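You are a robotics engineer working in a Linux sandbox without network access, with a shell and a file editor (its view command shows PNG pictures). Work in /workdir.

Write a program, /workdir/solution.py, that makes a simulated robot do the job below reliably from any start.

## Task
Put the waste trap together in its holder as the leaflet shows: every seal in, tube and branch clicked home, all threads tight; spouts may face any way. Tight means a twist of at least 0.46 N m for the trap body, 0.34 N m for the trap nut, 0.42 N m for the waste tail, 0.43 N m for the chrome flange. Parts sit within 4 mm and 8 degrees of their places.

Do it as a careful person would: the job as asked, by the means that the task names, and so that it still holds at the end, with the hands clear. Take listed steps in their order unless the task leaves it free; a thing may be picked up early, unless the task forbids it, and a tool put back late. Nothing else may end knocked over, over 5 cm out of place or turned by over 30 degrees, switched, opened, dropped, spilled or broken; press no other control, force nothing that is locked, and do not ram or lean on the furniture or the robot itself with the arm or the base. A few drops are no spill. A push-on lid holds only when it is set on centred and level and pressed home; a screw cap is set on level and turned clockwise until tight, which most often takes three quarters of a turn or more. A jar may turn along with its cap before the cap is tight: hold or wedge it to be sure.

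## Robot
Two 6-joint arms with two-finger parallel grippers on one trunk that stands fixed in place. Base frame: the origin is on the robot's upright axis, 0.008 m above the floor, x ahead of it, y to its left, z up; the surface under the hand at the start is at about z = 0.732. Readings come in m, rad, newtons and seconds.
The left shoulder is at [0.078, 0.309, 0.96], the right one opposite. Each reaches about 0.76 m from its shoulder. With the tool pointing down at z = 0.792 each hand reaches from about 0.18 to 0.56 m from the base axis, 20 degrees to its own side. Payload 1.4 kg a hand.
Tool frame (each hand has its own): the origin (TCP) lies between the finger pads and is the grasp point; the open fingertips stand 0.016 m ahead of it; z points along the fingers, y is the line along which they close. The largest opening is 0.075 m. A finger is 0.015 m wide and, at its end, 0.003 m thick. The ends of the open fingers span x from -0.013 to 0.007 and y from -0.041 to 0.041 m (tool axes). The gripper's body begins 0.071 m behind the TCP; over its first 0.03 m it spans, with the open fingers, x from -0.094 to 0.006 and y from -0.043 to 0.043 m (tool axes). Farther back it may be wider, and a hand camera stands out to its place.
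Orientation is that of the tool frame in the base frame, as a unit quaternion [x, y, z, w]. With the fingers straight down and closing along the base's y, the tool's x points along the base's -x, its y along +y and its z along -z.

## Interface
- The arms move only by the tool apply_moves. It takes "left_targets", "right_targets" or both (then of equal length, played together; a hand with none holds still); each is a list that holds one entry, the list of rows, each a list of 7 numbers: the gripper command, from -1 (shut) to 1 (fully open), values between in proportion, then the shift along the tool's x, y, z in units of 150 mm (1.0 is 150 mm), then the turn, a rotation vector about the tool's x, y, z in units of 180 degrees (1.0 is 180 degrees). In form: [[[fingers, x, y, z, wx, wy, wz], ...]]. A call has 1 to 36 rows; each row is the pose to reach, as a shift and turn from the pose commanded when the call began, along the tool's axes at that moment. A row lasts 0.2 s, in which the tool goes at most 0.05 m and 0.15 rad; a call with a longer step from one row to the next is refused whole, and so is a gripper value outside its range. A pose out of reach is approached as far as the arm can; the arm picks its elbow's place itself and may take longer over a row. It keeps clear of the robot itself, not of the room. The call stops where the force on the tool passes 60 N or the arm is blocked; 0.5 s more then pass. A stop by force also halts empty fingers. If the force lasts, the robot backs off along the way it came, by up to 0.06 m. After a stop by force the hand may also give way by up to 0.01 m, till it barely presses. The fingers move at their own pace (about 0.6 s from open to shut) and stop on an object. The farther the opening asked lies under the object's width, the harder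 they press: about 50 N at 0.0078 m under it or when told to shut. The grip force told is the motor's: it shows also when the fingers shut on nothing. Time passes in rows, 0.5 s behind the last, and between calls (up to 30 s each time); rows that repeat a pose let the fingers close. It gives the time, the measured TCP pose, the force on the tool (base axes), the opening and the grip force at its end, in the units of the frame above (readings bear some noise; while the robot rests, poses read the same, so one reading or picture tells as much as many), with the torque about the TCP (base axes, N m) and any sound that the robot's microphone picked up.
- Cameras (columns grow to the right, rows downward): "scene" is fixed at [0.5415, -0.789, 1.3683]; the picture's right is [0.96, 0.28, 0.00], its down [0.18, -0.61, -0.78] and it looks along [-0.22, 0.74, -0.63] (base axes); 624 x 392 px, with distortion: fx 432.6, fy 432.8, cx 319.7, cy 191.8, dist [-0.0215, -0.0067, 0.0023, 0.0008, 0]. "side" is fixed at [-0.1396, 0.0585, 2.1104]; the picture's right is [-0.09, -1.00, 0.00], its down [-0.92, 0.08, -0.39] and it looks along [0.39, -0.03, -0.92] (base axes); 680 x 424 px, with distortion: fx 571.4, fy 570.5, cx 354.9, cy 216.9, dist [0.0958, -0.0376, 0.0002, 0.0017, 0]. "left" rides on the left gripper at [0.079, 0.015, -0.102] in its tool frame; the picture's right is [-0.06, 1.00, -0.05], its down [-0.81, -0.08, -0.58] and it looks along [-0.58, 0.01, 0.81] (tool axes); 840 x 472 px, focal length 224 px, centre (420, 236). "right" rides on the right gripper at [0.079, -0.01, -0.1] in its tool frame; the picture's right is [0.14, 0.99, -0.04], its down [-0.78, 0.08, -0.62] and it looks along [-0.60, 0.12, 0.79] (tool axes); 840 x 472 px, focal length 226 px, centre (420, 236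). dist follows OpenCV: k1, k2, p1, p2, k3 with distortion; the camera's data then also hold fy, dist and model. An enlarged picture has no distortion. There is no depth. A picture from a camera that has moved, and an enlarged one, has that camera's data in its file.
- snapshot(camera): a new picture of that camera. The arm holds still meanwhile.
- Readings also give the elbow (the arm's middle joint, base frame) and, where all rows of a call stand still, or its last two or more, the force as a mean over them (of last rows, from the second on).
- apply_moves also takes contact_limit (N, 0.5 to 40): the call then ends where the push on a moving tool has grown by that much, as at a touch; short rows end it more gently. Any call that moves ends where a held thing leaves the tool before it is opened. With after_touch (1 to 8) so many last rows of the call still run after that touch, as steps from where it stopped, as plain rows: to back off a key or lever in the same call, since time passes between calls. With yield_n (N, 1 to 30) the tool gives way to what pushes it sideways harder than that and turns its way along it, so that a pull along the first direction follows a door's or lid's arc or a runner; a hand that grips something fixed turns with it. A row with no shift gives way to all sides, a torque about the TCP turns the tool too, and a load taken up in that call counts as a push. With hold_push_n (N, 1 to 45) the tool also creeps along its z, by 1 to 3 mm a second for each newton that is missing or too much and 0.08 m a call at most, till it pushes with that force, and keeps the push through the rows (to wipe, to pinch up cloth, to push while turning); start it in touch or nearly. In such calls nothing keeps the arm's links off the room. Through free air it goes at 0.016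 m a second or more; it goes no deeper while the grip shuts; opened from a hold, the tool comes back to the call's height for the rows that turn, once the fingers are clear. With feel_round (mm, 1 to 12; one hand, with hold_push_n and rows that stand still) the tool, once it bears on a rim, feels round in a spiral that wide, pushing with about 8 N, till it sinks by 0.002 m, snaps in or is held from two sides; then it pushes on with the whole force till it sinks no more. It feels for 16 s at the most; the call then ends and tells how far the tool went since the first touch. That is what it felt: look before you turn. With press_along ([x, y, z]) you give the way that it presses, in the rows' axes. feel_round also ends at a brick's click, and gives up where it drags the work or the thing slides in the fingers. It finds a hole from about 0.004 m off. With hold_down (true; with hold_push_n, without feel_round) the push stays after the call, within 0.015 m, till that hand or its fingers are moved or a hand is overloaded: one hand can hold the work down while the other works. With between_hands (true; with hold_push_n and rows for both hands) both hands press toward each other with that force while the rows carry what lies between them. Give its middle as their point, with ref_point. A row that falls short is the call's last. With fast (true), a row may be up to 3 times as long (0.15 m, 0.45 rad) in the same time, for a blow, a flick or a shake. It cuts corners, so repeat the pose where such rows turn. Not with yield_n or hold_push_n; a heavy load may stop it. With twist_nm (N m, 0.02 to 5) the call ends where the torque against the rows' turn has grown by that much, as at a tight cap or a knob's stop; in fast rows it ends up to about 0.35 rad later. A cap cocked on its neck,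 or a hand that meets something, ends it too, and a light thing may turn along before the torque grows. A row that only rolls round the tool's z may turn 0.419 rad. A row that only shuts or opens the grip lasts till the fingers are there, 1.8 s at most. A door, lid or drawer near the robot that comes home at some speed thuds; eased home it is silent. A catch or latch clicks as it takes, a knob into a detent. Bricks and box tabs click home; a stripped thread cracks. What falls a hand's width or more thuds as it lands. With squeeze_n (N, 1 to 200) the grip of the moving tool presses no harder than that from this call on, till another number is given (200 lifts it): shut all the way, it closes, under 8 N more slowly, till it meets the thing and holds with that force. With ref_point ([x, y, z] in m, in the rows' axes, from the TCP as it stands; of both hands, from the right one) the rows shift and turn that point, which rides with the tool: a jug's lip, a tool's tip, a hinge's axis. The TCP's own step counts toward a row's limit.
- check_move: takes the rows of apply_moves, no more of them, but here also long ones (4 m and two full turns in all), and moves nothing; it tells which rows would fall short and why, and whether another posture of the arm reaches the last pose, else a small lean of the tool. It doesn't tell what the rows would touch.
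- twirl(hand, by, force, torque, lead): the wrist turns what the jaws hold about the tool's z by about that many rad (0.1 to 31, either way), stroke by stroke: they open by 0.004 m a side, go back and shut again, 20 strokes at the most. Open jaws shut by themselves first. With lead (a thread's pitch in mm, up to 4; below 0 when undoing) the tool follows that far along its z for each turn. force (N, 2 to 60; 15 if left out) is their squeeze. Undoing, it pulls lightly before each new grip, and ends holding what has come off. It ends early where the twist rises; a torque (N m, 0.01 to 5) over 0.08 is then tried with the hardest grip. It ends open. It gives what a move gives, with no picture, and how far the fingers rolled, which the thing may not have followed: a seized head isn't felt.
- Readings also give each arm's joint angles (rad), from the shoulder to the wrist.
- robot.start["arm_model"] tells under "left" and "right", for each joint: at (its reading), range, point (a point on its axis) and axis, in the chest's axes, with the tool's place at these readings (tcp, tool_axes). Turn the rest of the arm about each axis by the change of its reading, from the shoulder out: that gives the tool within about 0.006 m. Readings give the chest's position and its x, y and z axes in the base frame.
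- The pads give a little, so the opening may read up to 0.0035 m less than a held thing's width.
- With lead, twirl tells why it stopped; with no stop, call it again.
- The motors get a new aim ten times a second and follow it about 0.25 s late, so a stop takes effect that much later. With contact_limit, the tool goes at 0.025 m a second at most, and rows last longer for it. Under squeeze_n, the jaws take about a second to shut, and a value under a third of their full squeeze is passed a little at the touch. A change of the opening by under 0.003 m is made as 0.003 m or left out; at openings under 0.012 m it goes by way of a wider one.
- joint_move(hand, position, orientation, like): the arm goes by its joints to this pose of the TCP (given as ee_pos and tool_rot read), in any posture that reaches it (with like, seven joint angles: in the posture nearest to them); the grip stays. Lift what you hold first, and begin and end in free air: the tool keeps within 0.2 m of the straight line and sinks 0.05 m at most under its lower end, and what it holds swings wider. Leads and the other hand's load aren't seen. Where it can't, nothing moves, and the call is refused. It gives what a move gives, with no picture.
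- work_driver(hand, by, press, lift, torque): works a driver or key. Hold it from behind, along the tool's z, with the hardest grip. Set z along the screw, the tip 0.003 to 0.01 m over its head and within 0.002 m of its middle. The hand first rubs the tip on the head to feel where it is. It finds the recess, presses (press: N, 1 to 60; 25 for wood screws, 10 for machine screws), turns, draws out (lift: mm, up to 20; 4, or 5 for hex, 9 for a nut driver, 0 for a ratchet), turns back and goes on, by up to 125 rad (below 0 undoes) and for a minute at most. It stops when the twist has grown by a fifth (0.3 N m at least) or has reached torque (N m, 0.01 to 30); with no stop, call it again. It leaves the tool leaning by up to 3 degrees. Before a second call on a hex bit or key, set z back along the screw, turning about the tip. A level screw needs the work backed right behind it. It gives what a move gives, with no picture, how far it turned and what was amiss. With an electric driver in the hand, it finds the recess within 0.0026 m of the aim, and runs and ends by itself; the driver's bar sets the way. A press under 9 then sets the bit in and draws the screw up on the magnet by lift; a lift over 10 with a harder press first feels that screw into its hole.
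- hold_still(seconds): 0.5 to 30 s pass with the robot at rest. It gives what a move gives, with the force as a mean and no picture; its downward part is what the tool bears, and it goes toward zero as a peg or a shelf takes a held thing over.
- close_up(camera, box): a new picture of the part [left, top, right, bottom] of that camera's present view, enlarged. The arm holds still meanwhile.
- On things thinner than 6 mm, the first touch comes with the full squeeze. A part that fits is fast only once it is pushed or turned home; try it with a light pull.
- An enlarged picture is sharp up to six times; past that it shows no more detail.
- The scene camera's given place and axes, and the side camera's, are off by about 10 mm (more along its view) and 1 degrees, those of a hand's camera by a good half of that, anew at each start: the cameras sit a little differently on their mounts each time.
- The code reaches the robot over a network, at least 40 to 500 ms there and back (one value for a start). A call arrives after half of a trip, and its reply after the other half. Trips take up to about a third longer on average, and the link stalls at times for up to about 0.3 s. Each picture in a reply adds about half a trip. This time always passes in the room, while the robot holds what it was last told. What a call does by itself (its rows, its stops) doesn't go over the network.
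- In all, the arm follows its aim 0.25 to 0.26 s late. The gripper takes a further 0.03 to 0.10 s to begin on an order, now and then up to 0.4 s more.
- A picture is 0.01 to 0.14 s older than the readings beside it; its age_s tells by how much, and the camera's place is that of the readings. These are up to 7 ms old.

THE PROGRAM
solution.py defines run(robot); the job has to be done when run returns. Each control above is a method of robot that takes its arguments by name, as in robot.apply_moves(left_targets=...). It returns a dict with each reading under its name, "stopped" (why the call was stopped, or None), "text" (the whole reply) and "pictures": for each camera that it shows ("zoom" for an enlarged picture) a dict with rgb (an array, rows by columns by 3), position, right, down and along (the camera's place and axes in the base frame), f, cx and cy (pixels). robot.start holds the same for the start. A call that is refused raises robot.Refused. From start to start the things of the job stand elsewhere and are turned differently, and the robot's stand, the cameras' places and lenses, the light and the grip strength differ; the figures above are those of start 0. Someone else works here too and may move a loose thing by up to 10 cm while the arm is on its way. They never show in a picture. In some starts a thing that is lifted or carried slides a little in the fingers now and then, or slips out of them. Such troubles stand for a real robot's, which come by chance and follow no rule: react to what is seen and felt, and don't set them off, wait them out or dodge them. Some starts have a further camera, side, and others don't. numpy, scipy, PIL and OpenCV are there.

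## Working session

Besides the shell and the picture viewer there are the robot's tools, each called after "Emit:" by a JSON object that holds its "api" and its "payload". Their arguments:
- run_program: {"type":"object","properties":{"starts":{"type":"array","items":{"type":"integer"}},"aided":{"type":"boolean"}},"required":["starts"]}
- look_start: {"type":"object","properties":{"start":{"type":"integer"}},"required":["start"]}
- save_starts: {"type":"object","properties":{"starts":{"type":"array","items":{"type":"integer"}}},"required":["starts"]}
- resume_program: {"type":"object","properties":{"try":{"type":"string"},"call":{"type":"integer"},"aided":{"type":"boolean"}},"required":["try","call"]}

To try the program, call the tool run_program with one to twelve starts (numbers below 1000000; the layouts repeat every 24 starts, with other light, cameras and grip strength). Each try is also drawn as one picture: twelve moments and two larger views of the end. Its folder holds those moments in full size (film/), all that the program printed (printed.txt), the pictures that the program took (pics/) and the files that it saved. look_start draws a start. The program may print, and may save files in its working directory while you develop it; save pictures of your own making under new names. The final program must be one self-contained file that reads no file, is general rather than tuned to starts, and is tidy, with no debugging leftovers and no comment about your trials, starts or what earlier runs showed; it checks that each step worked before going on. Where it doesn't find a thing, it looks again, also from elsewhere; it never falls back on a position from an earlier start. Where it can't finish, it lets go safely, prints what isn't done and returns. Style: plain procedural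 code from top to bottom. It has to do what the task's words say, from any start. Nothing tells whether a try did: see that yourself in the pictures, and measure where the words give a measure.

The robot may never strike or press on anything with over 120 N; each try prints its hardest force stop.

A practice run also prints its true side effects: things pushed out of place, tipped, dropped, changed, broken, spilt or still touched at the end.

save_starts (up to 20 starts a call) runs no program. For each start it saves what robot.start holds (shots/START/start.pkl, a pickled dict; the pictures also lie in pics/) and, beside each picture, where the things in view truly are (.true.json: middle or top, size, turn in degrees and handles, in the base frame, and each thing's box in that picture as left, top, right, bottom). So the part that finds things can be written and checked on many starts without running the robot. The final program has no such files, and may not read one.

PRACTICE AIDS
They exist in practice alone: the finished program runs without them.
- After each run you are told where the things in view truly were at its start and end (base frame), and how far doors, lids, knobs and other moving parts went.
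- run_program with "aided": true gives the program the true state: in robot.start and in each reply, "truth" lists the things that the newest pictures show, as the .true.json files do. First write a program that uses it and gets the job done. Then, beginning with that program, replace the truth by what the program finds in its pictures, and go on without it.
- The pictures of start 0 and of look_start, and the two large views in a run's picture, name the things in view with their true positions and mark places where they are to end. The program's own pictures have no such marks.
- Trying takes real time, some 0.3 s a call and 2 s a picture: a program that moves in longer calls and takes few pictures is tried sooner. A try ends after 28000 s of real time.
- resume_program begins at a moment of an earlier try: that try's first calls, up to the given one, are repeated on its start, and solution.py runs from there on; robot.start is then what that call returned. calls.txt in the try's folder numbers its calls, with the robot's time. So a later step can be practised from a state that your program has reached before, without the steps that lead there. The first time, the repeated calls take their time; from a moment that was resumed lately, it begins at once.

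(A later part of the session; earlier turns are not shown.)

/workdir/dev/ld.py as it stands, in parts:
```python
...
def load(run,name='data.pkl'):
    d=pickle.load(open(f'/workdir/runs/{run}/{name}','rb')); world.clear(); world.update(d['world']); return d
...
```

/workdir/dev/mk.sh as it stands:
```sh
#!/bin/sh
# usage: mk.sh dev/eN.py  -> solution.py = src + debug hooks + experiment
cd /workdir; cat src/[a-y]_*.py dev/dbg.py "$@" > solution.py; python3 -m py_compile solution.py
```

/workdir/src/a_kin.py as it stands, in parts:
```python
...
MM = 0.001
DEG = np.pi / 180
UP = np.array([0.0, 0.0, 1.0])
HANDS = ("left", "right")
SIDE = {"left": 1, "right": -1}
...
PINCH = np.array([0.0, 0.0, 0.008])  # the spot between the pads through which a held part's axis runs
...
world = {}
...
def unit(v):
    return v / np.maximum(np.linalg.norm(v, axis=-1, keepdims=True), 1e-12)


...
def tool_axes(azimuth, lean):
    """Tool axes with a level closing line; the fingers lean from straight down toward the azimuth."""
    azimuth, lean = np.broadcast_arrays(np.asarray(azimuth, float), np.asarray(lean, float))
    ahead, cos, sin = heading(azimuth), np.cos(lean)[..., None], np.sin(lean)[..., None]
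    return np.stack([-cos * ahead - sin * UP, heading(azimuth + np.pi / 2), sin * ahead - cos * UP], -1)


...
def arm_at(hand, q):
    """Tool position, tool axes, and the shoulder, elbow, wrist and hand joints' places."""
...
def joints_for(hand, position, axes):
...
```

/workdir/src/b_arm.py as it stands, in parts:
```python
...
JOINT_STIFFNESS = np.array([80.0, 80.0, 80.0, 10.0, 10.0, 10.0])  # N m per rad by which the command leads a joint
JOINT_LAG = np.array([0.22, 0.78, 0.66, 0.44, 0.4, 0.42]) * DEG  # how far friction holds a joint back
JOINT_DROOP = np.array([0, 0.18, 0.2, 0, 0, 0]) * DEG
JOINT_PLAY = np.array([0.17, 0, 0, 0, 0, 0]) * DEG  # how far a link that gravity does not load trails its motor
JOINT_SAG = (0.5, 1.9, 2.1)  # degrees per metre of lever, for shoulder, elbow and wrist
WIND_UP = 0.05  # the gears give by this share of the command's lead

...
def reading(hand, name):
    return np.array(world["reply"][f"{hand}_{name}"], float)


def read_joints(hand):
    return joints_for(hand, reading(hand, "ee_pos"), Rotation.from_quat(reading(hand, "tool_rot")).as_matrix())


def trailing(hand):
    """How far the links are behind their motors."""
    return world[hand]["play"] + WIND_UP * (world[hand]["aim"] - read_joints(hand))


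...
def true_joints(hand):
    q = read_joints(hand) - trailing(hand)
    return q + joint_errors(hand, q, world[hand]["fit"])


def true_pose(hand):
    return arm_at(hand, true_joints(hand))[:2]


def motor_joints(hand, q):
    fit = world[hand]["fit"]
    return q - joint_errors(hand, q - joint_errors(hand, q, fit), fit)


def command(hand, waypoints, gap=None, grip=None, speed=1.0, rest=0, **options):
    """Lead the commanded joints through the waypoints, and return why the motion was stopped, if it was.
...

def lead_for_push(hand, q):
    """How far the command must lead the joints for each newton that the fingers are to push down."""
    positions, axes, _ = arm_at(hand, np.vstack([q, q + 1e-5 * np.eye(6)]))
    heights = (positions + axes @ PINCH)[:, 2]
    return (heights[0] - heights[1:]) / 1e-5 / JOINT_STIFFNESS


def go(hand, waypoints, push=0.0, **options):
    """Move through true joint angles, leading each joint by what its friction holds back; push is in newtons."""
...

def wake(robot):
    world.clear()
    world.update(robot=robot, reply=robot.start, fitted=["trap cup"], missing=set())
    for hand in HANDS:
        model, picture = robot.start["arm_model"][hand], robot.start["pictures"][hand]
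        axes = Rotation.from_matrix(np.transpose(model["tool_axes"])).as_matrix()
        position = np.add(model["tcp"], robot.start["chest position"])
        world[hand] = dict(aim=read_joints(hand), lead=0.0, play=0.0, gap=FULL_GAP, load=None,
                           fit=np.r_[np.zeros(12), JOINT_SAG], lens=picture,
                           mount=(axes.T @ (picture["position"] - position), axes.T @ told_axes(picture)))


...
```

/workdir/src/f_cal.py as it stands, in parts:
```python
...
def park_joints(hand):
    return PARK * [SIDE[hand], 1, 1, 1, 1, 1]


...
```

View /workdir/dev/b.png

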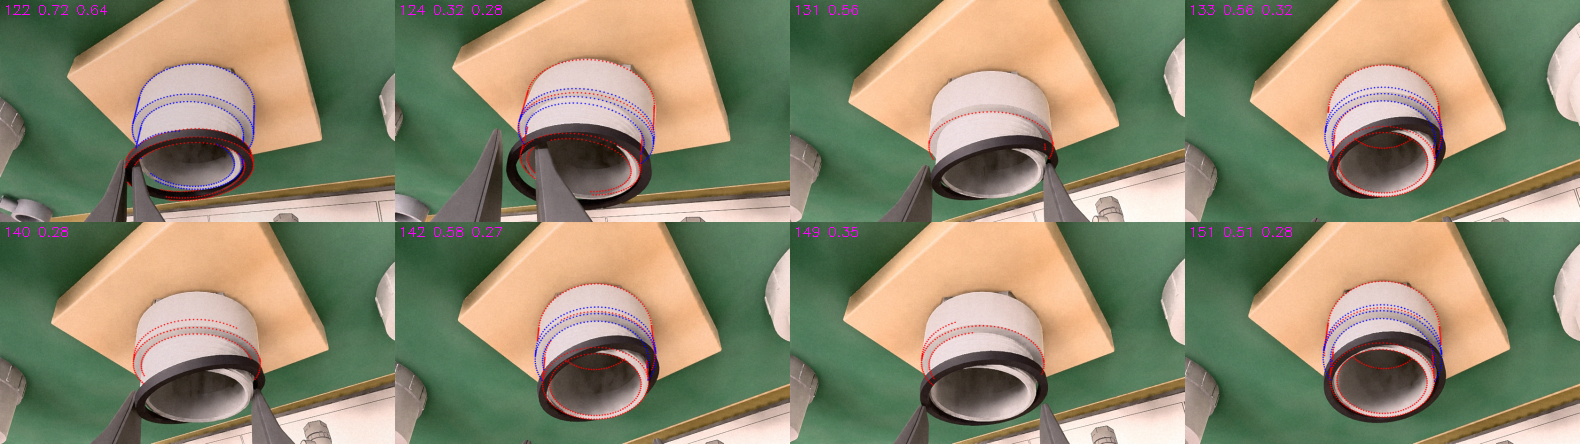

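```bash
cd /workdir && ls runs/*/fr.pkl; sed -n 120,126p runs/025_start3/calls.txt | cut -c1-250; python3 - <<'E'
import pickle,glob,numpy as np
np.set_printoptions(precision=2,suppress=True,linewidth=200)
rec=pickle.load(open(glob.glob('/workdir/runs/*/fr.pkl')[-1],'rb')); D=180/np.pi
for hand,x,tag,q0,aim,q1,q in rec:
    if tag=='T' and x==.5: print(tag,'lead before',(aim-q0)*D,'moved',(q1-q0)*D)
import matplotlib; matplotlib.use('Agg')
E
```

```text
runs/019_start1/fr.pkl
runs/020_start0/fr.pkl
120 218.6 s apply_moves
121 220.0 s apply_moves
122 220.1 s close_up
123 222.0 s apply_moves
124 222.1 s close_up
125 224.4 s apply_moves
126 225.4 s apply_moves
T lead before [ 0.07  0.63  1.07 -1.35 -0.1  -0.34] moved [ 0.02  0.19  0.13 -0.57 -0.04 -0.12]
T lead before [ 0.04  0.48  1.01 -0.88 -0.06 -0.23] moved [-0.01 -0.01  0.01 -0.    0.01 -0.01]
T lead before [ 0.06  0.52  1.06 -0.98 -0.06 -0.21] moved [ 0.06  0.04  0.06 -0.09 -0.02  0.05]
T lead before [-0.    0.52  1.06 -0.98 -0.04 -0.27] moved [-0.1   0.04 -0.06 -0.02  0.15 -0.07]
T lead before [ 0.1   0.51  1.18 -1.06 -0.19 -0.2 ] moved [ 0.04  0.03  0.07 -0.1  -0.02  0.04]
T lead before [ 0.06  0.52  1.17 -1.07 -0.17 -0.24] moved [-0.08  0.09  0.29 -0.38  0.01  0.04]
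T lead before [ 0.14  0.46  0.95 -0.78 -0.18 -0.27] moved [ 0.13  0.04  0.07  0.03 -0.11 -0.01]
T lead before [ 0.01  0.45  0.95 -0.91 -0.07 -0.27] moved [-0.07  0.    0.02 -0.02  0.01  0.05]
T lead before [ 0.08  0.49  0.99 -0.99 -0.08 -0.31] moved [-0.01  0.01  0.15 -0.28 -0.02 -0.02]
T lead before [ 0.09  0.52  0.9  -0.81 -0.06 -0.29] moved [0. 0. 0. 0. 0. 0.]
T lead before [ 0.09  0.55  0.96 -0.91 -0.06 -0.29] moved [-0.13  0.03  0.18 -0.24  0.16 -0.1 ]
T lead before [ 0.22  0.56  0.84 -0.77 -0.22 -0.2 ] moved [ 0.1   0.02  0.2  -0.07 -0.13  0.08]
T lead before [ 0.12  0.57  0.71 -0.79 -0.09 -0.28] moved [-0.01  0.15  0.02 -0.04  0.03  0.01]
T lead before [ 0.13  0.46  0.75 -0.85 -0.12 -0.29] moved [0. 0. 0. 0. 0. 0.]
T lead before [ 0.13  0.5   0.81 -0.95 -0.12 -0.29] moved [-0.01  0.   -0.02 -0.12 -0.03 -0.02]
T lead before [ 0.13  0.54  0.89 -0.93 -0.1  -0.27] moved [0. 0. 0. 0. 0. 0.]
T lead before [ 0.13  0.57  0.95 -1.03 -0.1  -0.27] moved [-0.05 -0.04  0.21 -0.31  0.11 -0.04]
T lead before [ 0.19  0.65  0.8  -0.82 -0.2  -0.23] moved [ 0.07  0.15  0.07 -0.2  -0.14  0.04]
T lead before [ 0.12  0.54  0.79 -0.72 -0.07 -0.27] moved [-0.04  0.06  0.03 -0.12  0.13 -0.01]Traceback (most recent call last):
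  File "<stdin>", line 6, in <module>
ModuleNotFoundError: No module named 'matplotlib'
```

```bash
cd /workdir && cat > dev/e9.py <<'E'
def run(robot):
    wake(robot); rng = np.random.default_rng(1); rec = []
    for hand in HANDS: go(hand, [park_joints(hand)], gap=0.05)
    for hand, x, lean in (('left', .42, 15), ('right', .58, 30)):
        at = lambda d: joints_for(hand, np.array([x, .2 * SIDE[hand], .89]) + d, tool_axes(0, lean * DEG))
        go(hand, [at(.07 * UP), at(0)])
        q = at(0); lever = np.linalg.norm(arm_at(hand, q + 1e-5 * np.eye(6))[0] - arm_at(hand, q)[0], axis=1) / 1e-5
        snap = lambda: (world[hand]['aim'].copy(), read_joints(hand), np.delete(reading(hand, 'joint angles'), 2), reading(hand, 'ee_pos'))
        for j in (4, 3, 0, 2, 1):
            for k in range(18):
                step = rng.uniform(.3, 4.5) * MM / lever[j] * (1, 1, -1, -1, 1, -1)[k % 6]
                before = snap(); d = np.zeros(6); d[j] = np.sign(step) * JOINT_LAG[j] - world[hand]['lead'][j]
                e = np.eye(6)[j] * step; mode = (k // 6) % 3
                command(hand, [world[hand]['aim'] + d + s * e for s in ((1,), (.5, 1), (.25, .5, .75, 1))[mode]])
                rec.append((hand, j, mode, step, lever[j], before, snap()))
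        command(hand, [at(.07 * UP), park_joints(hand)])
    pickle.dump(rec, open('fr.pkl', 'wb'))
E
dev/mk.sh dev/e9.py
```

```text
(no output)
```

Emit:
{"api": "run_program", "payload": {"starts": [0,3], "aided": true}}

```text
start 0: the program ran to its end; ended at 222 s after 186 calls; force stops 0; side effects: none; picture: runs/026_start0/film.png
truly, at the start (base frame, m): black cup seal middle [0.354, 0.116, 0.753], turned -95.0 degrees; red pipe seal middle [0.469, 0.196, 0.753], turned -106.0 degrees; yellow slip ring middle [0.292, -0.231, 0.753], turned -83.0 degrees; blue washer middle [0.368, -0.338, 0.753], turned 91.0 degrees; overflow collar middle [0.471, -0.38, 0.753], turned -71.0 degrees; orange sink seal middle [0.379, 0.215, 0.754], turned -108.0 degrees; basin stopper middle [0.462, 0.126, 0.757], turned 157.0 degrees; trap body middle [0.453, -0.124, 0.775], turned -47.0 degrees; dip tube middle [0.563, 0.231, 0.759], turned -1.0 degrees; trap nut middle [0.309, -0.168, 0.755], turned -14.0 degrees; hose branch middle [0.526, 0.086, 0.771], turned -9.0 degrees; waste tail middle [0.463, 0.345, 0.764], turned -130.0 degrees; chrome flange middle [0.352, -0.079, 0.757], turned 10.0 degrees; trap cup middle [0.459, -0.029, 0.769], turned -101.0 degrees; green work board middle [0.417, -0.021, 0.745], turned -101.0 degrees; numbered head middle [0.643, 0.528, 0.841], turned -101.0 degrees
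truly, at the end (base frame, m): black cup seal middle [0.354, 0.116, 0.753], turned -95.0 degrees; red pipe seal middle [0.469, 0.196, 0.753], turned -106.0 degrees; yellow slip ring middle [0.292, -0.231, 0.753], turned -83.0 degrees; blue washer middle [0.368, -0.338, 0.753], turned 91.0 degrees; overflow collar middle [0.471, -0.38, 0.753], turned -71.0 degrees; orange sink seal middle [0.379, 0.215, 0.754], turned -108.0 degrees; basin stopper middle [0.462, 0.126, 0.757], turned 157.0 degrees; trap body middle [0.453, -0.124, 0.775], turned -47.0 degrees; dip tube middle [0.563, 0.231, 0.759], turned -1.0 degrees; trap nut middle [0.309, -0.168, 0.755], turned -14.0 degrees; hose branch middle [0.526, 0.086, 0.771], turned -9.0 degrees; waste tail middle [0.463, 0.345, 0.764], turned -130.0 degrees; chrome flange middle [0.352, -0.079, 0.757], turned 10.0 degrees

start 3: the program ran to its end; ended at 209 s after 186 calls; force stops 0; side effects: none; picture: runs/026_start3/film.png
truly, at the start (base frame, m): black cup seal middle [0.462, 0.212, 0.77], turned -91.0 degrees; red pipe seal middle [0.413, -0.141, 0.77], turned 76.0 degrees; yellow slip ring middle [0.574, 0.294, 0.77], turned 53.0 degrees; blue washer middle [0.48, 0.309, 0.77], turned -126.0 degrees; overflow collar middle [0.611, -0.23, 0.77], turned -174.0 degrees; orange sink seal middle [0.493, -0.242, 0.771], turned -115.0 degrees; basin stopper middle [0.507, 0.4, 0.774], turned 60.0 degrees; trap body middle [0.502, -0.088, 0.792], turned -98.0 degrees; dip tube middle [0.673, 0.227, 0.776], turned -116.0 degrees; trap nut middle [0.354, -0.252, 0.772], turned 63.0 degrees; hose branch middle [0.648, 0.365, 0.788], turned 107.0 degrees; waste tail middle [0.638, 0.161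, 0.781], turned 11.0 degrees; chrome flange middle [0.449, 0.038, 0.774], turned -177.0 degrees; green work board middle [0.533, 0.075, 0.762], turned -99.0 degrees; trap cup middle [0.575, 0.068, 0.786], turned -99.0 degrees
truly, at the end (base frame, m): black cup seal middle [0.462, 0.212, 0.77], turned -91.0 degrees; red pipe seal middle [0.413, -0.141, 0.77], turned 76.0 degrees; yellow slip ring middle [0.574, 0.294, 0.77], turned 53.0 degrees; blue washer middle [0.48, 0.309, 0.77], turned -126.0 degrees; overflow collar middle [0.611, -0.23, 0.77], turned -174.0 degrees; orange sink seal middle [0.493, -0.242, 0.771], turned -115.0 degrees; basin stopper middle [0.507, 0.4, 0.774], turned 60.0 degrees; trap body middle [0.502, -0.088, 0.792], turned -98.0 degrees; dip tube middle [0.673, 0.227, 0.776], turned -116.0 degrees; trap nut middle [0.354, -0.252, 0.772], turned 63.0 degrees; hose branch middle [0.648, 0.365, 0.788], turned 107.0 degrees; waste tail middle [0.638, 0.161, 0.781], turned 11.0 degrees; chrome flange middle [0.449, 0.038, 0.774], turned -177.0 degrees
```

```bash
cd /workdir && cat > dev/an4.py <<'E'
exec(open('/workdir/dev/ld.py').read())
for f in sorted(glob.glob('/workdir/runs/026*/fr.pkl')):
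    rec=pickle.load(open(f,'rb')); print(f)
    for hand in HANDS:
        for j in range(5):
            R=[r for r in rec if r[0]==hand and r[1]==j]; o=[];c=[];L=[]
            for _,_,mode,step,lever,b,a in R:
                J=(arm_at(hand,b[1]+1e-5*np.eye(6)[j])[0]-arm_at(hand,b[1])[0]); J=unit(J); d=a[3]-b[3]
                o.append((d@J-step*lever)*np.sign(step)*1e3); c.append(np.linalg.norm(d-(d@J)*J)*1e3); L.append(step*lever*1e3)
            if f.endswith('0/fr.pkl'): print('   step ',' '.join('%4.1f'%v for v in L))
            print(hand[0],j,'over',' '.join('%4.1f'%v for v in o),'| sd %.2f cross %.2f lag %.1fmm'%(np.std(o),np.mean(c),JOINT_LAG[j]*lever*1e3))
E
python3 dev/an4.py
```

```text
/workdir/runs/026_start0/fr.pkl
   step   0.5  2.5 -2.2 -0.6  3.0 -3.9  2.8  1.4 -3.8 -2.4  2.4 -3.5  0.9  3.7 -3.2 -3.6  1.1 -3.7
l 0 over  1.0 -1.0 -1.0  0.4 -0.2 -1.7 -0.9 -1.2 -1.7  1.7 -0.3 -1.5  1.0 -1.6 -1.1 -0.1  0.2  0.6 | sd 1.01 cross 0.28 lag 1.4mm
   step   4.1  2.1 -2.8 -0.4  3.1 -4.2  3.8  4.0 -3.1 -1.3  3.5 -1.2  3.8  0.6 -3.8 -1.0  1.9 -1.6
l 1 over -3.6 -1.4 -2.0 -0.5 -2.9 -3.5 -2.4  0.2 -2.4  1.4 -3.1 -1.0  2.7 -0.4 -1.8  4.2  2.2 -0.8 | sd 2.18 cross 0.48 lag 4.9mm
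   step   1.1  0.6 -3.9 -3.9  4.0 -2.3  1.5  0.3 -3.0 -3.3  3.8 -1.5  1.2  3.0 -3.7 -4.3  0.9 -2.3
l 2 over -1.1 -0.6  1.9  3.4  6.8  4.2 -0.2  1.2  5.6 -0.5  7.5  6.1  2.0  1.3  1.9  1.6  1.9  3.1 | sd 2.53 cross 0.46 lag 4.7mm
   step   1.2  1.4 -3.5 -1.5  2.3 -4.4  4.3  3.3 -2.6 -1.5  1.0 -4.4  2.5  0.8 -2.9 -3.6  2.9 -4.2
l 3 over  0.8  0.9 -0.1 -0.1 -1.4  0.6  0.8 -0.3 -0.3  0.7  1.5 -0.8 -0.2 -0.7 -0.3  0.4  1.5  1.5 | sd 0.83 cross 0.37 lag 1.9mm
   step   2.4  4.3 -0.9 -4.3  1.6 -2.1  3.8  2.0 -2.6 -0.4  3.5 -2.6  1.7  3.6 -1.6 -2.2  0.9 -2.0
l 4 over -0.3 -0.6 -0.1 -0.8 -1.0  0.5  0.6 -0.7  0.1 -0.3  0.2  0.3  0.0 -0.4 -0.1 -0.3  0.8  0.6 | sd 0.50 cross 0.43 lag 1.2mm
   step   0.8  1.2 -1.5 -1.6  1.6 -2.7  4.4  3.6 -3.6 -3.5  2.8 -4.2  3.2  2.4 -0.6 -2.4  1.2 -0.9
r 0 over  0.4 -0.7  1.2  0.0  1.1  0.4 -1.3 -0.5 -0.1 -0.1  0.3 -0.3 -0.3  1.0  1.9 -0.7  1.7  1.9 | sd 0.92 cross 0.35 lag 2.0mm
   step   2.9  3.2 -2.5 -1.6  2.0 -4.3  1.1  4.5 -3.5 -1.8  3.0 -1.9  1.9  2.4 -0.4 -2.4  4.4 -1.5
r 1 over  4.0  0.9  1.3 -1.1  0.2 -0.9  0.2 -2.3  0.0 -0.5 -2.1 -1.6 -1.3 -0.3  0.4 -2.4 -1.6 -0.8 | sd 1.50 cross 0.68 lag 7.0mm
   step   2.4  3.6 -1.5 -3.5  2.5 -0.9  4.4  2.0 -1.5 -3.9  0.8 -3.4  1.1  1.9 -1.3 -3.8  1.9 -4.4
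r 2 over -2.4 -2.1  3.4 -1.5  3.2  8.1 12.8 -1.9  7.6 -2.7  2.2 -1.2  3.2 -0.8  5.8  1.4 10.0  9.0 | sd 4.74 cross 0.57 lag 4.9mm
   step   4.5  1.3 -1.4 -0.6  1.4 -3.5  3.2  0.8 -1.9 -2.1  3.1 -2.2  2.8  3.8 -3.4 -1.8  2.2 -1.8
r 3 over  3.8 -1.3 -0.7  2.9  1.5 -1.0 -0.0 -0.8  0.3 -0.6 -0.7  0.3  2.9 -0.4  0.9 -0.7 -0.1 -0.3 | sd 1.46 cross 0.57 lag 1.9mm
   step   3.2  1.1 -2.0 -0.3  1.4 -2.1  0.7  3.0 -1.9 -3.3  3.0 -2.1  3.9  3.0 -3.7 -1.7  2.6 -1.1
r 4 over  1.1 -0.2  1.1 -0.1  0.7  0.1  0.2 -0.3 -0.1  0.1  0.0 -0.3 -0.2  0.4 -0.6  0.8 -0.7 -0.8 | sd 0.55 cross 0.58 lag 1.2mm
/workdir/runs/026_start3/fr.pkl
l 0 over  1.1 -0.9 -0.3 -0.3 -0.3 -1.6 -0.8 -1.0 -1.4 -0.1 -0.1 -0.5  0.2 -2.4 -1.2  0.4  0.7  0.5 | sd 0.86 cross 0.22 lag 1.4mm
l 1 over -1.6 -0.5 -0.6  2.4 -0.3 -1.8 -2.6  1.0 -1.1  0.3 -1.0 -0.7  0.1 -0.6 -3.1  2.4  0.7 -1.6 | sd 1.44 cross 0.39 lag 4.9mm
l 2 over -1.1 -0.7  6.5 -0.6  1.3 -0.7  0.8 -0.2 -0.8  3.4  4.3  4.7  4.1  0.7  3.7  0.9  2.7  3.7 | sd 2.28 cross 0.35 lag 4.7mm
l 3 over  2.7  0.3  1.8 -1.6  0.7  0.7 -0.6  0.3 -1.1 -0.3  0.1  1.8  1.8 -0.7 -0.2  0.6  1.7  1.5 | sd 1.14 cross 0.43 lag 1.9mm
l 4 over -1.1 -0.4  0.1 -0.2  0.8  0.7 -0.5 -0.0 -0.3 -0.4 -0.4  0.3  0.4 -0.0 -0.0 -0.4  0.4  0.4 | sd 0.46 cross 0.39 lag 1.2mm
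r 0 over -0.3 -0.1  1.3 -0.1  1.1  0.5 -1.3  0.2 -0.3  0.7  0.0 -1.1  0.1 -0.5  1.4 -0.8  1.6  1.9 | sd 0.91 cross 0.24 lag 2.0mm
r 1 over -2.6  2.0 -0.6 -1.9 -1.2 -2.7  0.6 -3.5 -2.4  1.6 -2.0 -0.5 -0.3  1.5  1.2 -1.3 -2.7 -0.2 | sd 1.65 cross 0.64 lag 7.0mm
r 2 over -2.5 -0.6  3.9 -2.3  2.8  4.7  3.3  0.9  6.7  0.3  2.1  1.8  7.2 -0.4  5.3 -1.7  4.5  8.8 | sd 3.26 cross 0.51 lag 4.9mm
r 3 over  2.7  1.2  0.1  1.2 -0.2 -0.6 -1.2  1.0  0.9 -1.8 -1.4 -0.0  2.2 -1.0  2.2  0.5  0.9 -0.9 | sd 1.29 cross 0.79 lag 1.9mm
r 4 over  0.7 -0.2 -0.0  0.2  0.7  0.1 -0.0 -0.5 -0.3 -0.3 -0.5 -0.5 -0.0 -0.3 -0.1 -0.5 -0.3  0.0 | sd 0.36 cross 0.73 lag 1.2mm
```

```bash
cd /workdir && cat > dev/an5.py <<'E'
exec(open('/workdir/dev/ld.py').read())
np.set_printoptions(precision=2,floatmode='fixed',sign=' ')
rec=pickle.load(open('/workdir/runs/026_start0/fr.pkl','rb'))
for j in (3,2):
  for _,_,mode,step,lever,b,a in [r for r in rec if r[0]=='right' and r[1]==j]:
    print(j,mode,'daim %5.2f'%((a[0]-b[0])[j]/DEG),'dq',(a[2]-b[2])/DEG,'lead',(a[0]-a[2])[:5]/DEG,'dp',(a[3]-b[3])*1e3)
print(a[2].tolist(),a[3].tolist())
E
python3 dev/an5.py
```

```text
3 0 daim  1.93 dq [-0.11  0.11 -0.11  2.01  0.00  0.00] lead [  0.08   0.63  -0.24   0.20 -99.78] dp [-7.40 -2.10 -3.20]
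3 0 daim  0.31 dq [ 0.11  0.00  0.11 -0.06  0.00  0.06] lead [ -0.04   0.63  -0.35   0.56 -99.78] dp [-0.10  0.20  0.20]
3 0 daim -1.20 dq [ 0.06  0.29 -0.40  0.00  0.17  0.00] lead [ -0.09   0.34   0.05  -0.64 -99.95] dp [ 1.00  0.50 -0.90]
3 0 daim -0.14 dq [-0.17 -0.11  0.00 -0.80 -0.06  0.00] lead [  0.08   0.46   0.05   0.02 -99.90] dp [ 3.30 -0.10  1.40]
3 0 daim  1.20 dq [ 0.11  0.00  0.00  0.80  0.00  0.00] lead [ -0.04   0.46   0.05   0.42 -99.90] dp [-2.70 -0.40 -1.00]
3 0 daim -1.70 dq [ 0.00  0.11  0.00 -0.74  0.17  0.00] lead [  -0.04    0.34    0.05   -0.53 -100.07] dp [ 2.30  0.60  0.80]
3 1 daim  1.64 dq [-0.11 -0.11  0.00  0.80  0.00 -0.06] lead [   0.08    0.46    0.05    0.30 -100.07] dp [-2.80 -1.40 -1.00]
3 1 daim  0.20 dq [ 0.11  0.00  0.11  0.00  0.00  0.00] lead [  -0.04    0.46   -0.07    0.50 -100.07] dp [-0.10  0.40 -0.20]
3 1 daim -1.32 dq [ 0.00  0.00 -0.11 -0.46  0.00  0.06] lead [  -0.04    0.46    0.05   -0.36 -100.07] dp [ 2.00  0.50  0.80]
3 1 daim -0.49 dq [-0.11  0.11  0.00 -0.34 -0.11  0.00] lead [  0.08   0.34   0.05  -0.51 -99.95] dp [ 1.60 -0.90  0.50]
3 1 daim  1.61 dq [ 0.00  0.00  0.00  0.52  0.11  0.00] lead [   0.08    0.34    0.05    0.58 -100.07] dp [-2.20  0.00 -1.10]
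3 1 daim -1.40 dq [ 0.00  0.00  0.00 -0.57 -0.11  0.00] lead [  0.08   0.34   0.05  -0.24 -99.95] dp [ 2.40  0.40  0.80]
3 2 daim  1.53 dq [ 0.11  0.00  0.11  1.20  0.11  0.00] lead [  -0.04    0.34   -0.07    0.08 -100.07] dp [-5.30 -0.40 -2.20]
3 2 daim  0.90 dq [-0.11  0.00  0.29  0.40 -0.11  0.00] lead [  0.08   0.34  -0.35   0.58 -99.95] dp [-2.70 -0.90 -2.20]
3 2 daim -1.67 dq [ 0.00  0.00 -0.11 -0.92  0.11  0.00] lead [   0.08    0.34   -0.24   -0.17 -100.07] dp [ 3.90  0.40  1.80]
3 2 daim -0.43 dq [ 0.11  0.00  0.00 -0.29  0.00  0.00] lead [  -0.04    0.34   -0.24   -0.31 -100.07] dp [ 1.00  0.80  0.20]
3 2 daim  1.39 dq [ 0.00  0.00  0.00  0.46  0.00  0.00] lead [  -0.04    0.34   -0.24    0.62 -100.07] dp [-1.90 -0.70 -0.60]
3 2 daim -1.31 dq [-0.11  0.00  0.00 -0.29 -0.11  0.00] lead [  0.08   0.34  -0.24  -0.41 -99.95] dp [ 1.50  0.00  0.40]
2 0 daim  0.33 dq [ 0.00  0.00  0.00  0.00 -0.11  0.00] lead [ -0.12   0.34   0.15   0.11 -99.95] dp [ 0.00  0.00  0.00]
2 0 daim  0.49 dq [-0.06  0.00  0.17  0.00  0.11  0.00] lead [  -0.06    0.34    0.46    0.11 -100.07] dp [-1.00 -0.30 -1.10]
2 0 daim -1.53 dq [ 0.00  0.11 -0.80  0.23 -0.11  0.00] lead [ -0.06   0.23  -0.26  -0.12 -99.95] dp [ 2.50  0.80  4.20]
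2 0 daim -0.48 dq [ 0.06 -0.11 -0.17 -0.11  0.00  0.00] lead [ -0.12   0.34  -0.57  -0.00 -99.95] dp [ 1.50  0.50  1.40]
2 0 daim  1.66 dq [-0.06  0.00  0.80  0.11  0.11  0.00] lead [  -0.06    0.34    0.29   -0.12 -100.07] dp [-3.80 -1.20 -4.10]
2 0 daim -1.45 dq [ 0.06  0.11 -1.32 -0.23 -0.11  0.00] lead [ -0.12   0.23   0.16   0.11 -99.95] dp [ 5.90  1.80  6.70]
2 1 daim  1.91 dq [ 0.00  0.11  2.41 -0.17  0.00  0.00] lead [ -0.12   0.11  -0.34   0.28 -99.95] dp [ -9.50  -1.60 -14.20]
2 1 daim  0.27 dq [-0.06 -0.11  0.00  0.00  0.00  0.00] lead [ -0.06   0.23  -0.07   0.28 -99.95] dp [-0.10 -0.80  0.10]
2 1 daim -1.53 dq [ 0.06  0.11 -1.43  0.40  0.00  0.00] lead [ -0.12   0.11  -0.16  -0.12 -99.95] dp [ 4.80  1.40  7.70]
2 1 daim -0.52 dq [ 0.00  0.00 -0.06 -0.11  0.00  0.00] lead [ -0.12   0.11  -0.63  -0.00 -99.95] dp [ 0.80  0.00  0.80]
2 1 daim  1.43 dq [-0.06 -0.11  0.40  0.00  0.00  0.00] lead [ -0.06   0.23   0.40  -0.00 -99.95] dp [-1.70 -0.50 -2.40]
2 1 daim -1.78 dq [ 0.00  0.00 -0.34 -0.11  0.00  0.00] lead [ -0.06   0.23  -1.03   0.11 -99.95] dp [ 1.50 -0.30  1.70]
2 2 daim  1.47 dq [ 0.00  0.00  0.74 -0.17  0.11  0.00] lead [  -0.06    0.23   -0.31    0.28 -100.07] dp [-2.20 -0.30 -3.70]
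2 2 daim  0.26 dq [ 0.00  0.00  0.06  0.11  0.00  0.00] lead [  -0.06    0.23   -0.10    0.17 -100.07] dp [-0.90 -0.20 -0.70]
2 2 daim -1.49 dq [ 0.06  0.00 -0.97  0.17  0.00  0.00] lead [  -0.12    0.23   -0.62   -0.00 -100.07] dp [ 3.80  1.30  5.80]
2 2 daim -0.52 dq [-0.06  0.11 -0.92  0.23 -0.11  0.00] lead [ -0.06   0.11  -0.23  -0.23 -99.95] dp [ 3.00  0.00  4.30]
2 2 daim  1.58 dq [ 0.00 -0.11  1.89 -0.52  0.00  0.00] lead [ -0.06   0.23  -0.53   0.28 -99.95] dp [-6.50 -1.50 -9.90]
2 2 daim -1.92 dq [ 0.00  0.11 -2.06  0.52  0.00  0.00] lead [ -0.06   0.11  -0.39  -0.23 -99.95] dp [  7.30   1.70  11.20]
[0.208, 0.73, 1.168, 0.695, 1.656, 0.188] [0.5857, -0.1955, 0.9078]
```

```bash
cd /workdir
python3 - <<'E'
import re
p='/workdir/src/b_arm.py'; s=open(p).read()
a=s.index('def lead_for_push'); b=s.index('def wake')
s=s[:a]+'''def work_point(hand, q):
    """Where the held part's foot is, or else the spot between the fingertips."""
    position, axes, _ = arm_at(hand, q)
    return position + axes @ (world[hand]["load"]["foot"] if world[hand]["load"] else PINCH)


def levers(hand, q):
    """How the work point moves with each joint."""
    return (work_point(hand, q + 1e-5 * np.eye(6)) - work_point(hand, q)).T / 1e-5


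def fine_step(hand, q, shift, joints=FINE_JOINTS):
    """The turns of some joints that shift the work point; two joints see to the level part of the shift only."""
    step = np.zeros(6)
    step[joints] = np.linalg.lstsq(levers(hand, q)[:len(joints), joints], shift[:len(joints)], rcond=0.1)[0]
    return step


def without_jerks(hand, waypoints):
    """Swing and elbow jerk when they are asked for a small step: leave such steps to shoulder and wrist."""
    path, now = np.array(waypoints), true_joints(hand)
    for joint in np.eye(6)[[0, 2]]:
        spared = (path - now) * joint
        other = path - spared + [fine_step(hand, q, levers(hand, q) @ step) for q, step in zip(path, spared)]
        askew = np.linalg.norm(arm_at(hand, other)[1][..., 2] - arm_at(hand, path)[1][..., 2], axis=1).max()
        if askew < 1.5 * DEG and np.abs(work_point(hand, other) - work_point(hand, path)).max() < 0.5 * MM:
            path = other
    return path


def go(hand, waypoints, push=0.0, **options):
    """Move through true joint angles, leading each joint by what its friction holds back; push is in newtons."""
    path, last = [], read_joints(hand) - trailing(hand)
    way = np.clip((world[hand]["aim"] - last + JOINT_DROOP) / (JOINT_LAG + JOINT_PLAY), -1, 1)
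    for q, force in zip(without_jerks(hand, waypoints), np.broadcast_to(push, len(waypoints))):
        motors = motor_joints(hand, q)
        way, last = np.clip(way + (motors - last) / (0.12 * DEG), -1, 1), motors
        path.append(motors + (JOINT_LAG + JOINT_PLAY) * way - JOINT_DROOP - force * levers(hand, q)[2] / JOINT_STIFFNESS)
    return command(hand, path, **options)


def miss(hand, q):
    """The way from the work point to where the true joint angles q would have it."""
    return work_point(hand, q) - work_point(hand, true_joints(hand))


def is_at(hand, q, sideways, upward):
    way = miss(hand, q)
    return np.hypot(*way[:2]) < sideways * MM and abs(way[2]) < upward * MM


def settle(hand, q, sideways=1.2, upward=1.6, tries=4):
    """Correct the command until the work point is within so many millimetres of where the joint angles q have it."""
    if not is_at(hand, q, 7, 9):
        go(hand, [q], speed=0.3)
    for _ in range(tries):
        if is_at(hand, q, sideways, upward):
            break
        joints = FINE_JOINTS[1:] if is_at(hand, q, np.inf, upward) else FINE_JOINTS
        step = np.clip(fine_step(hand, true_joints(hand), miss(hand, q), joints), -1.5 * DEG, 1.5 * DEG)
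        lead = world[hand]["aim"] - read_joints(hand) + JOINT_DROOP
        slack = np.clip(JOINT_LAG - lead * np.sign(step), 0, None) * np.sign(step)
        start = world[hand]["aim"] + slack * np.clip(np.abs(step) / (0.12 * DEG), 0, 1)
        if command(hand, [start + share * step for share in (0.4, 0.9)]):
            break


def rise(hand, height, **options):
    position, axes = true_pose(hand)
    for _ in range(3):
        start = true_pose(hand)[0]
        if not go(hand, [joints_for(hand, start + share * (position + height * UP - start), axes)
                         for share in (0.15, 0.5, 0.85, 1)], **options):
            break


'''+s[b:]
s=s.replace('''WIND_UP = 0.05''','''FINE_JOINTS = [1, 3, 4]  # the joints that take small steps well
WIND_UP = 0.05''')
open(p,'w').write(s)
E
grep -n "levers\|off_by\|settle(" src/*.py; sed -n 122,124p runs/025_start3/calls.txt; head -c 600 runs/025_start3/printed.txt
```

```text
src/b_arm.py:38:    levers = np.array([0.0, (0.6 * elbow + 0.6 * wrist + weight - 2.2 * root) @ out,
src/b_arm.py:40:    return DEG * (fit[:6] + levers * np.array([0.0, *fit[12:15], 0.0, 0.0]))
src/b_arm.py:96:def levers(hand, q):
src/b_arm.py:104:    step[joints] = np.linalg.lstsq(levers(hand, q)[:len(joints), joints], shift[:len(joints)], rcond=0.1)[0]
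src/b_arm.py:113:        other = path - spared + [fine_step(hand, q, levers(hand, q) @ step) for q, step in zip(path, spared)]
src/b_arm.py:127:        path.append(motors + (JOINT_LAG + JOINT_PLAY) * way - JOINT_DROOP - force * levers(hand, q)[2] / JOINT_STIFFNESS)
src/b_arm.py:141:def settle(hand, q, sideways=1.2, upward=1.6, tries=4):
src/e_fit.py:209:            levers, scale = (points - pivot) @ matrix.T, pixels_per_metre(view, pivot)
src/e_fit.py:210:            points = pivot + total[:3] + levers
src/e_fit.py:215:            slopes.append(np.c_[slope, np.cross(levers, slope)] / blur)
src/j_work.py:74:        if looked and off_by(hand, hover) < 0.018:
src/j_work.py:83:    settle(hand, path[-1], (1.4 if name in RINGS else 2) * MM)
src/k_fit.py:93:        settle(hand, goal())
src/k_fit.py:95:        if off_by(hand, goal()) < 2 * MM:
src/k_fit.py:150:        settle(hand, at(3, 0), 1.2 * MM, 3)
src/k_fit.py:170:    settle(hand, at(14), 1.2 * MM)
src/k_fit.py:225:        settle(hand, path[-1], 2.5 * MM, 2)
122 220.1 s close_up
123 222.0 s apply_moves
124 222.1 s close_up
```

```bash
cd /workdir && sed -i 's/def levers(/def jacobian(/; s/levers(hand, q)/jacobian(hand, q)/g' src/b_arm.py && cat > dev/t12.py <<'E'
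exec(open('/workdir/dev/ld.py').read())
world.update(pickle.load(open('/workdir/runs/025_start3/ck63.pkl','rb'))[1])
for f in sorted(glob.glob('/workdir/runs/025_start3/m/12[24]*')):
    d=pickle.load(open(f,'rb')); v=d['view']; print(f,arm_at(v['hand'],v['q'])[0],v['gap'],d['before'][0]['foot'],d['after'][0]['foot'],d['share'])
E
python3 dev/t12.py; ls runs/025_start3/pics | tail -20 | head -8; cat runs/025_start3/pics/$(ls runs/025_start3/pics | grep json | tail -7 | head -1)
```

```text
/workdir/runs/025_start3/m/122_23.pkl [0.553 0.04  0.819] 0.0033 [0.572 0.054 0.8  ] [0.572 0.055 0.799] 0.7185193078398645
/workdir/runs/025_start3/m/122_24.pkl [0.553 0.04  0.819] 0.0033 [0.57  0.056 0.747] [0.57  0.056 0.746] 0.6406325424023527
/workdir/runs/025_start3/m/124_25.pkl [0.543 0.047 0.811] 0.0145 [0.57  0.056 0.746] [0.567 0.057 0.749] 0.3171446572816275
/workdir/runs/025_start3/m/124_26.pkl [0.543 0.047 0.811] 0.0145 [0.567 0.056 0.785] [0.567 0.057 0.783] 0.2766424979354747
131_zoom.json
131_zoom.png
138_zoom.json
138_zoom.png
144_zoom.json
144_zoom.png
146_zoom.json
146_zoom.png
{"position": [0.4783, 0.1479, 0.8917], "right": [0.7273, 0.6374, -0.2544], "down": [0.4956, -0.2314, 0.8372], "along": [0.4748, -0.7349, -0.4841], "f": 693.0, "cx": 250.6, "cy": 347.2, "age_s": 0.023}
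```

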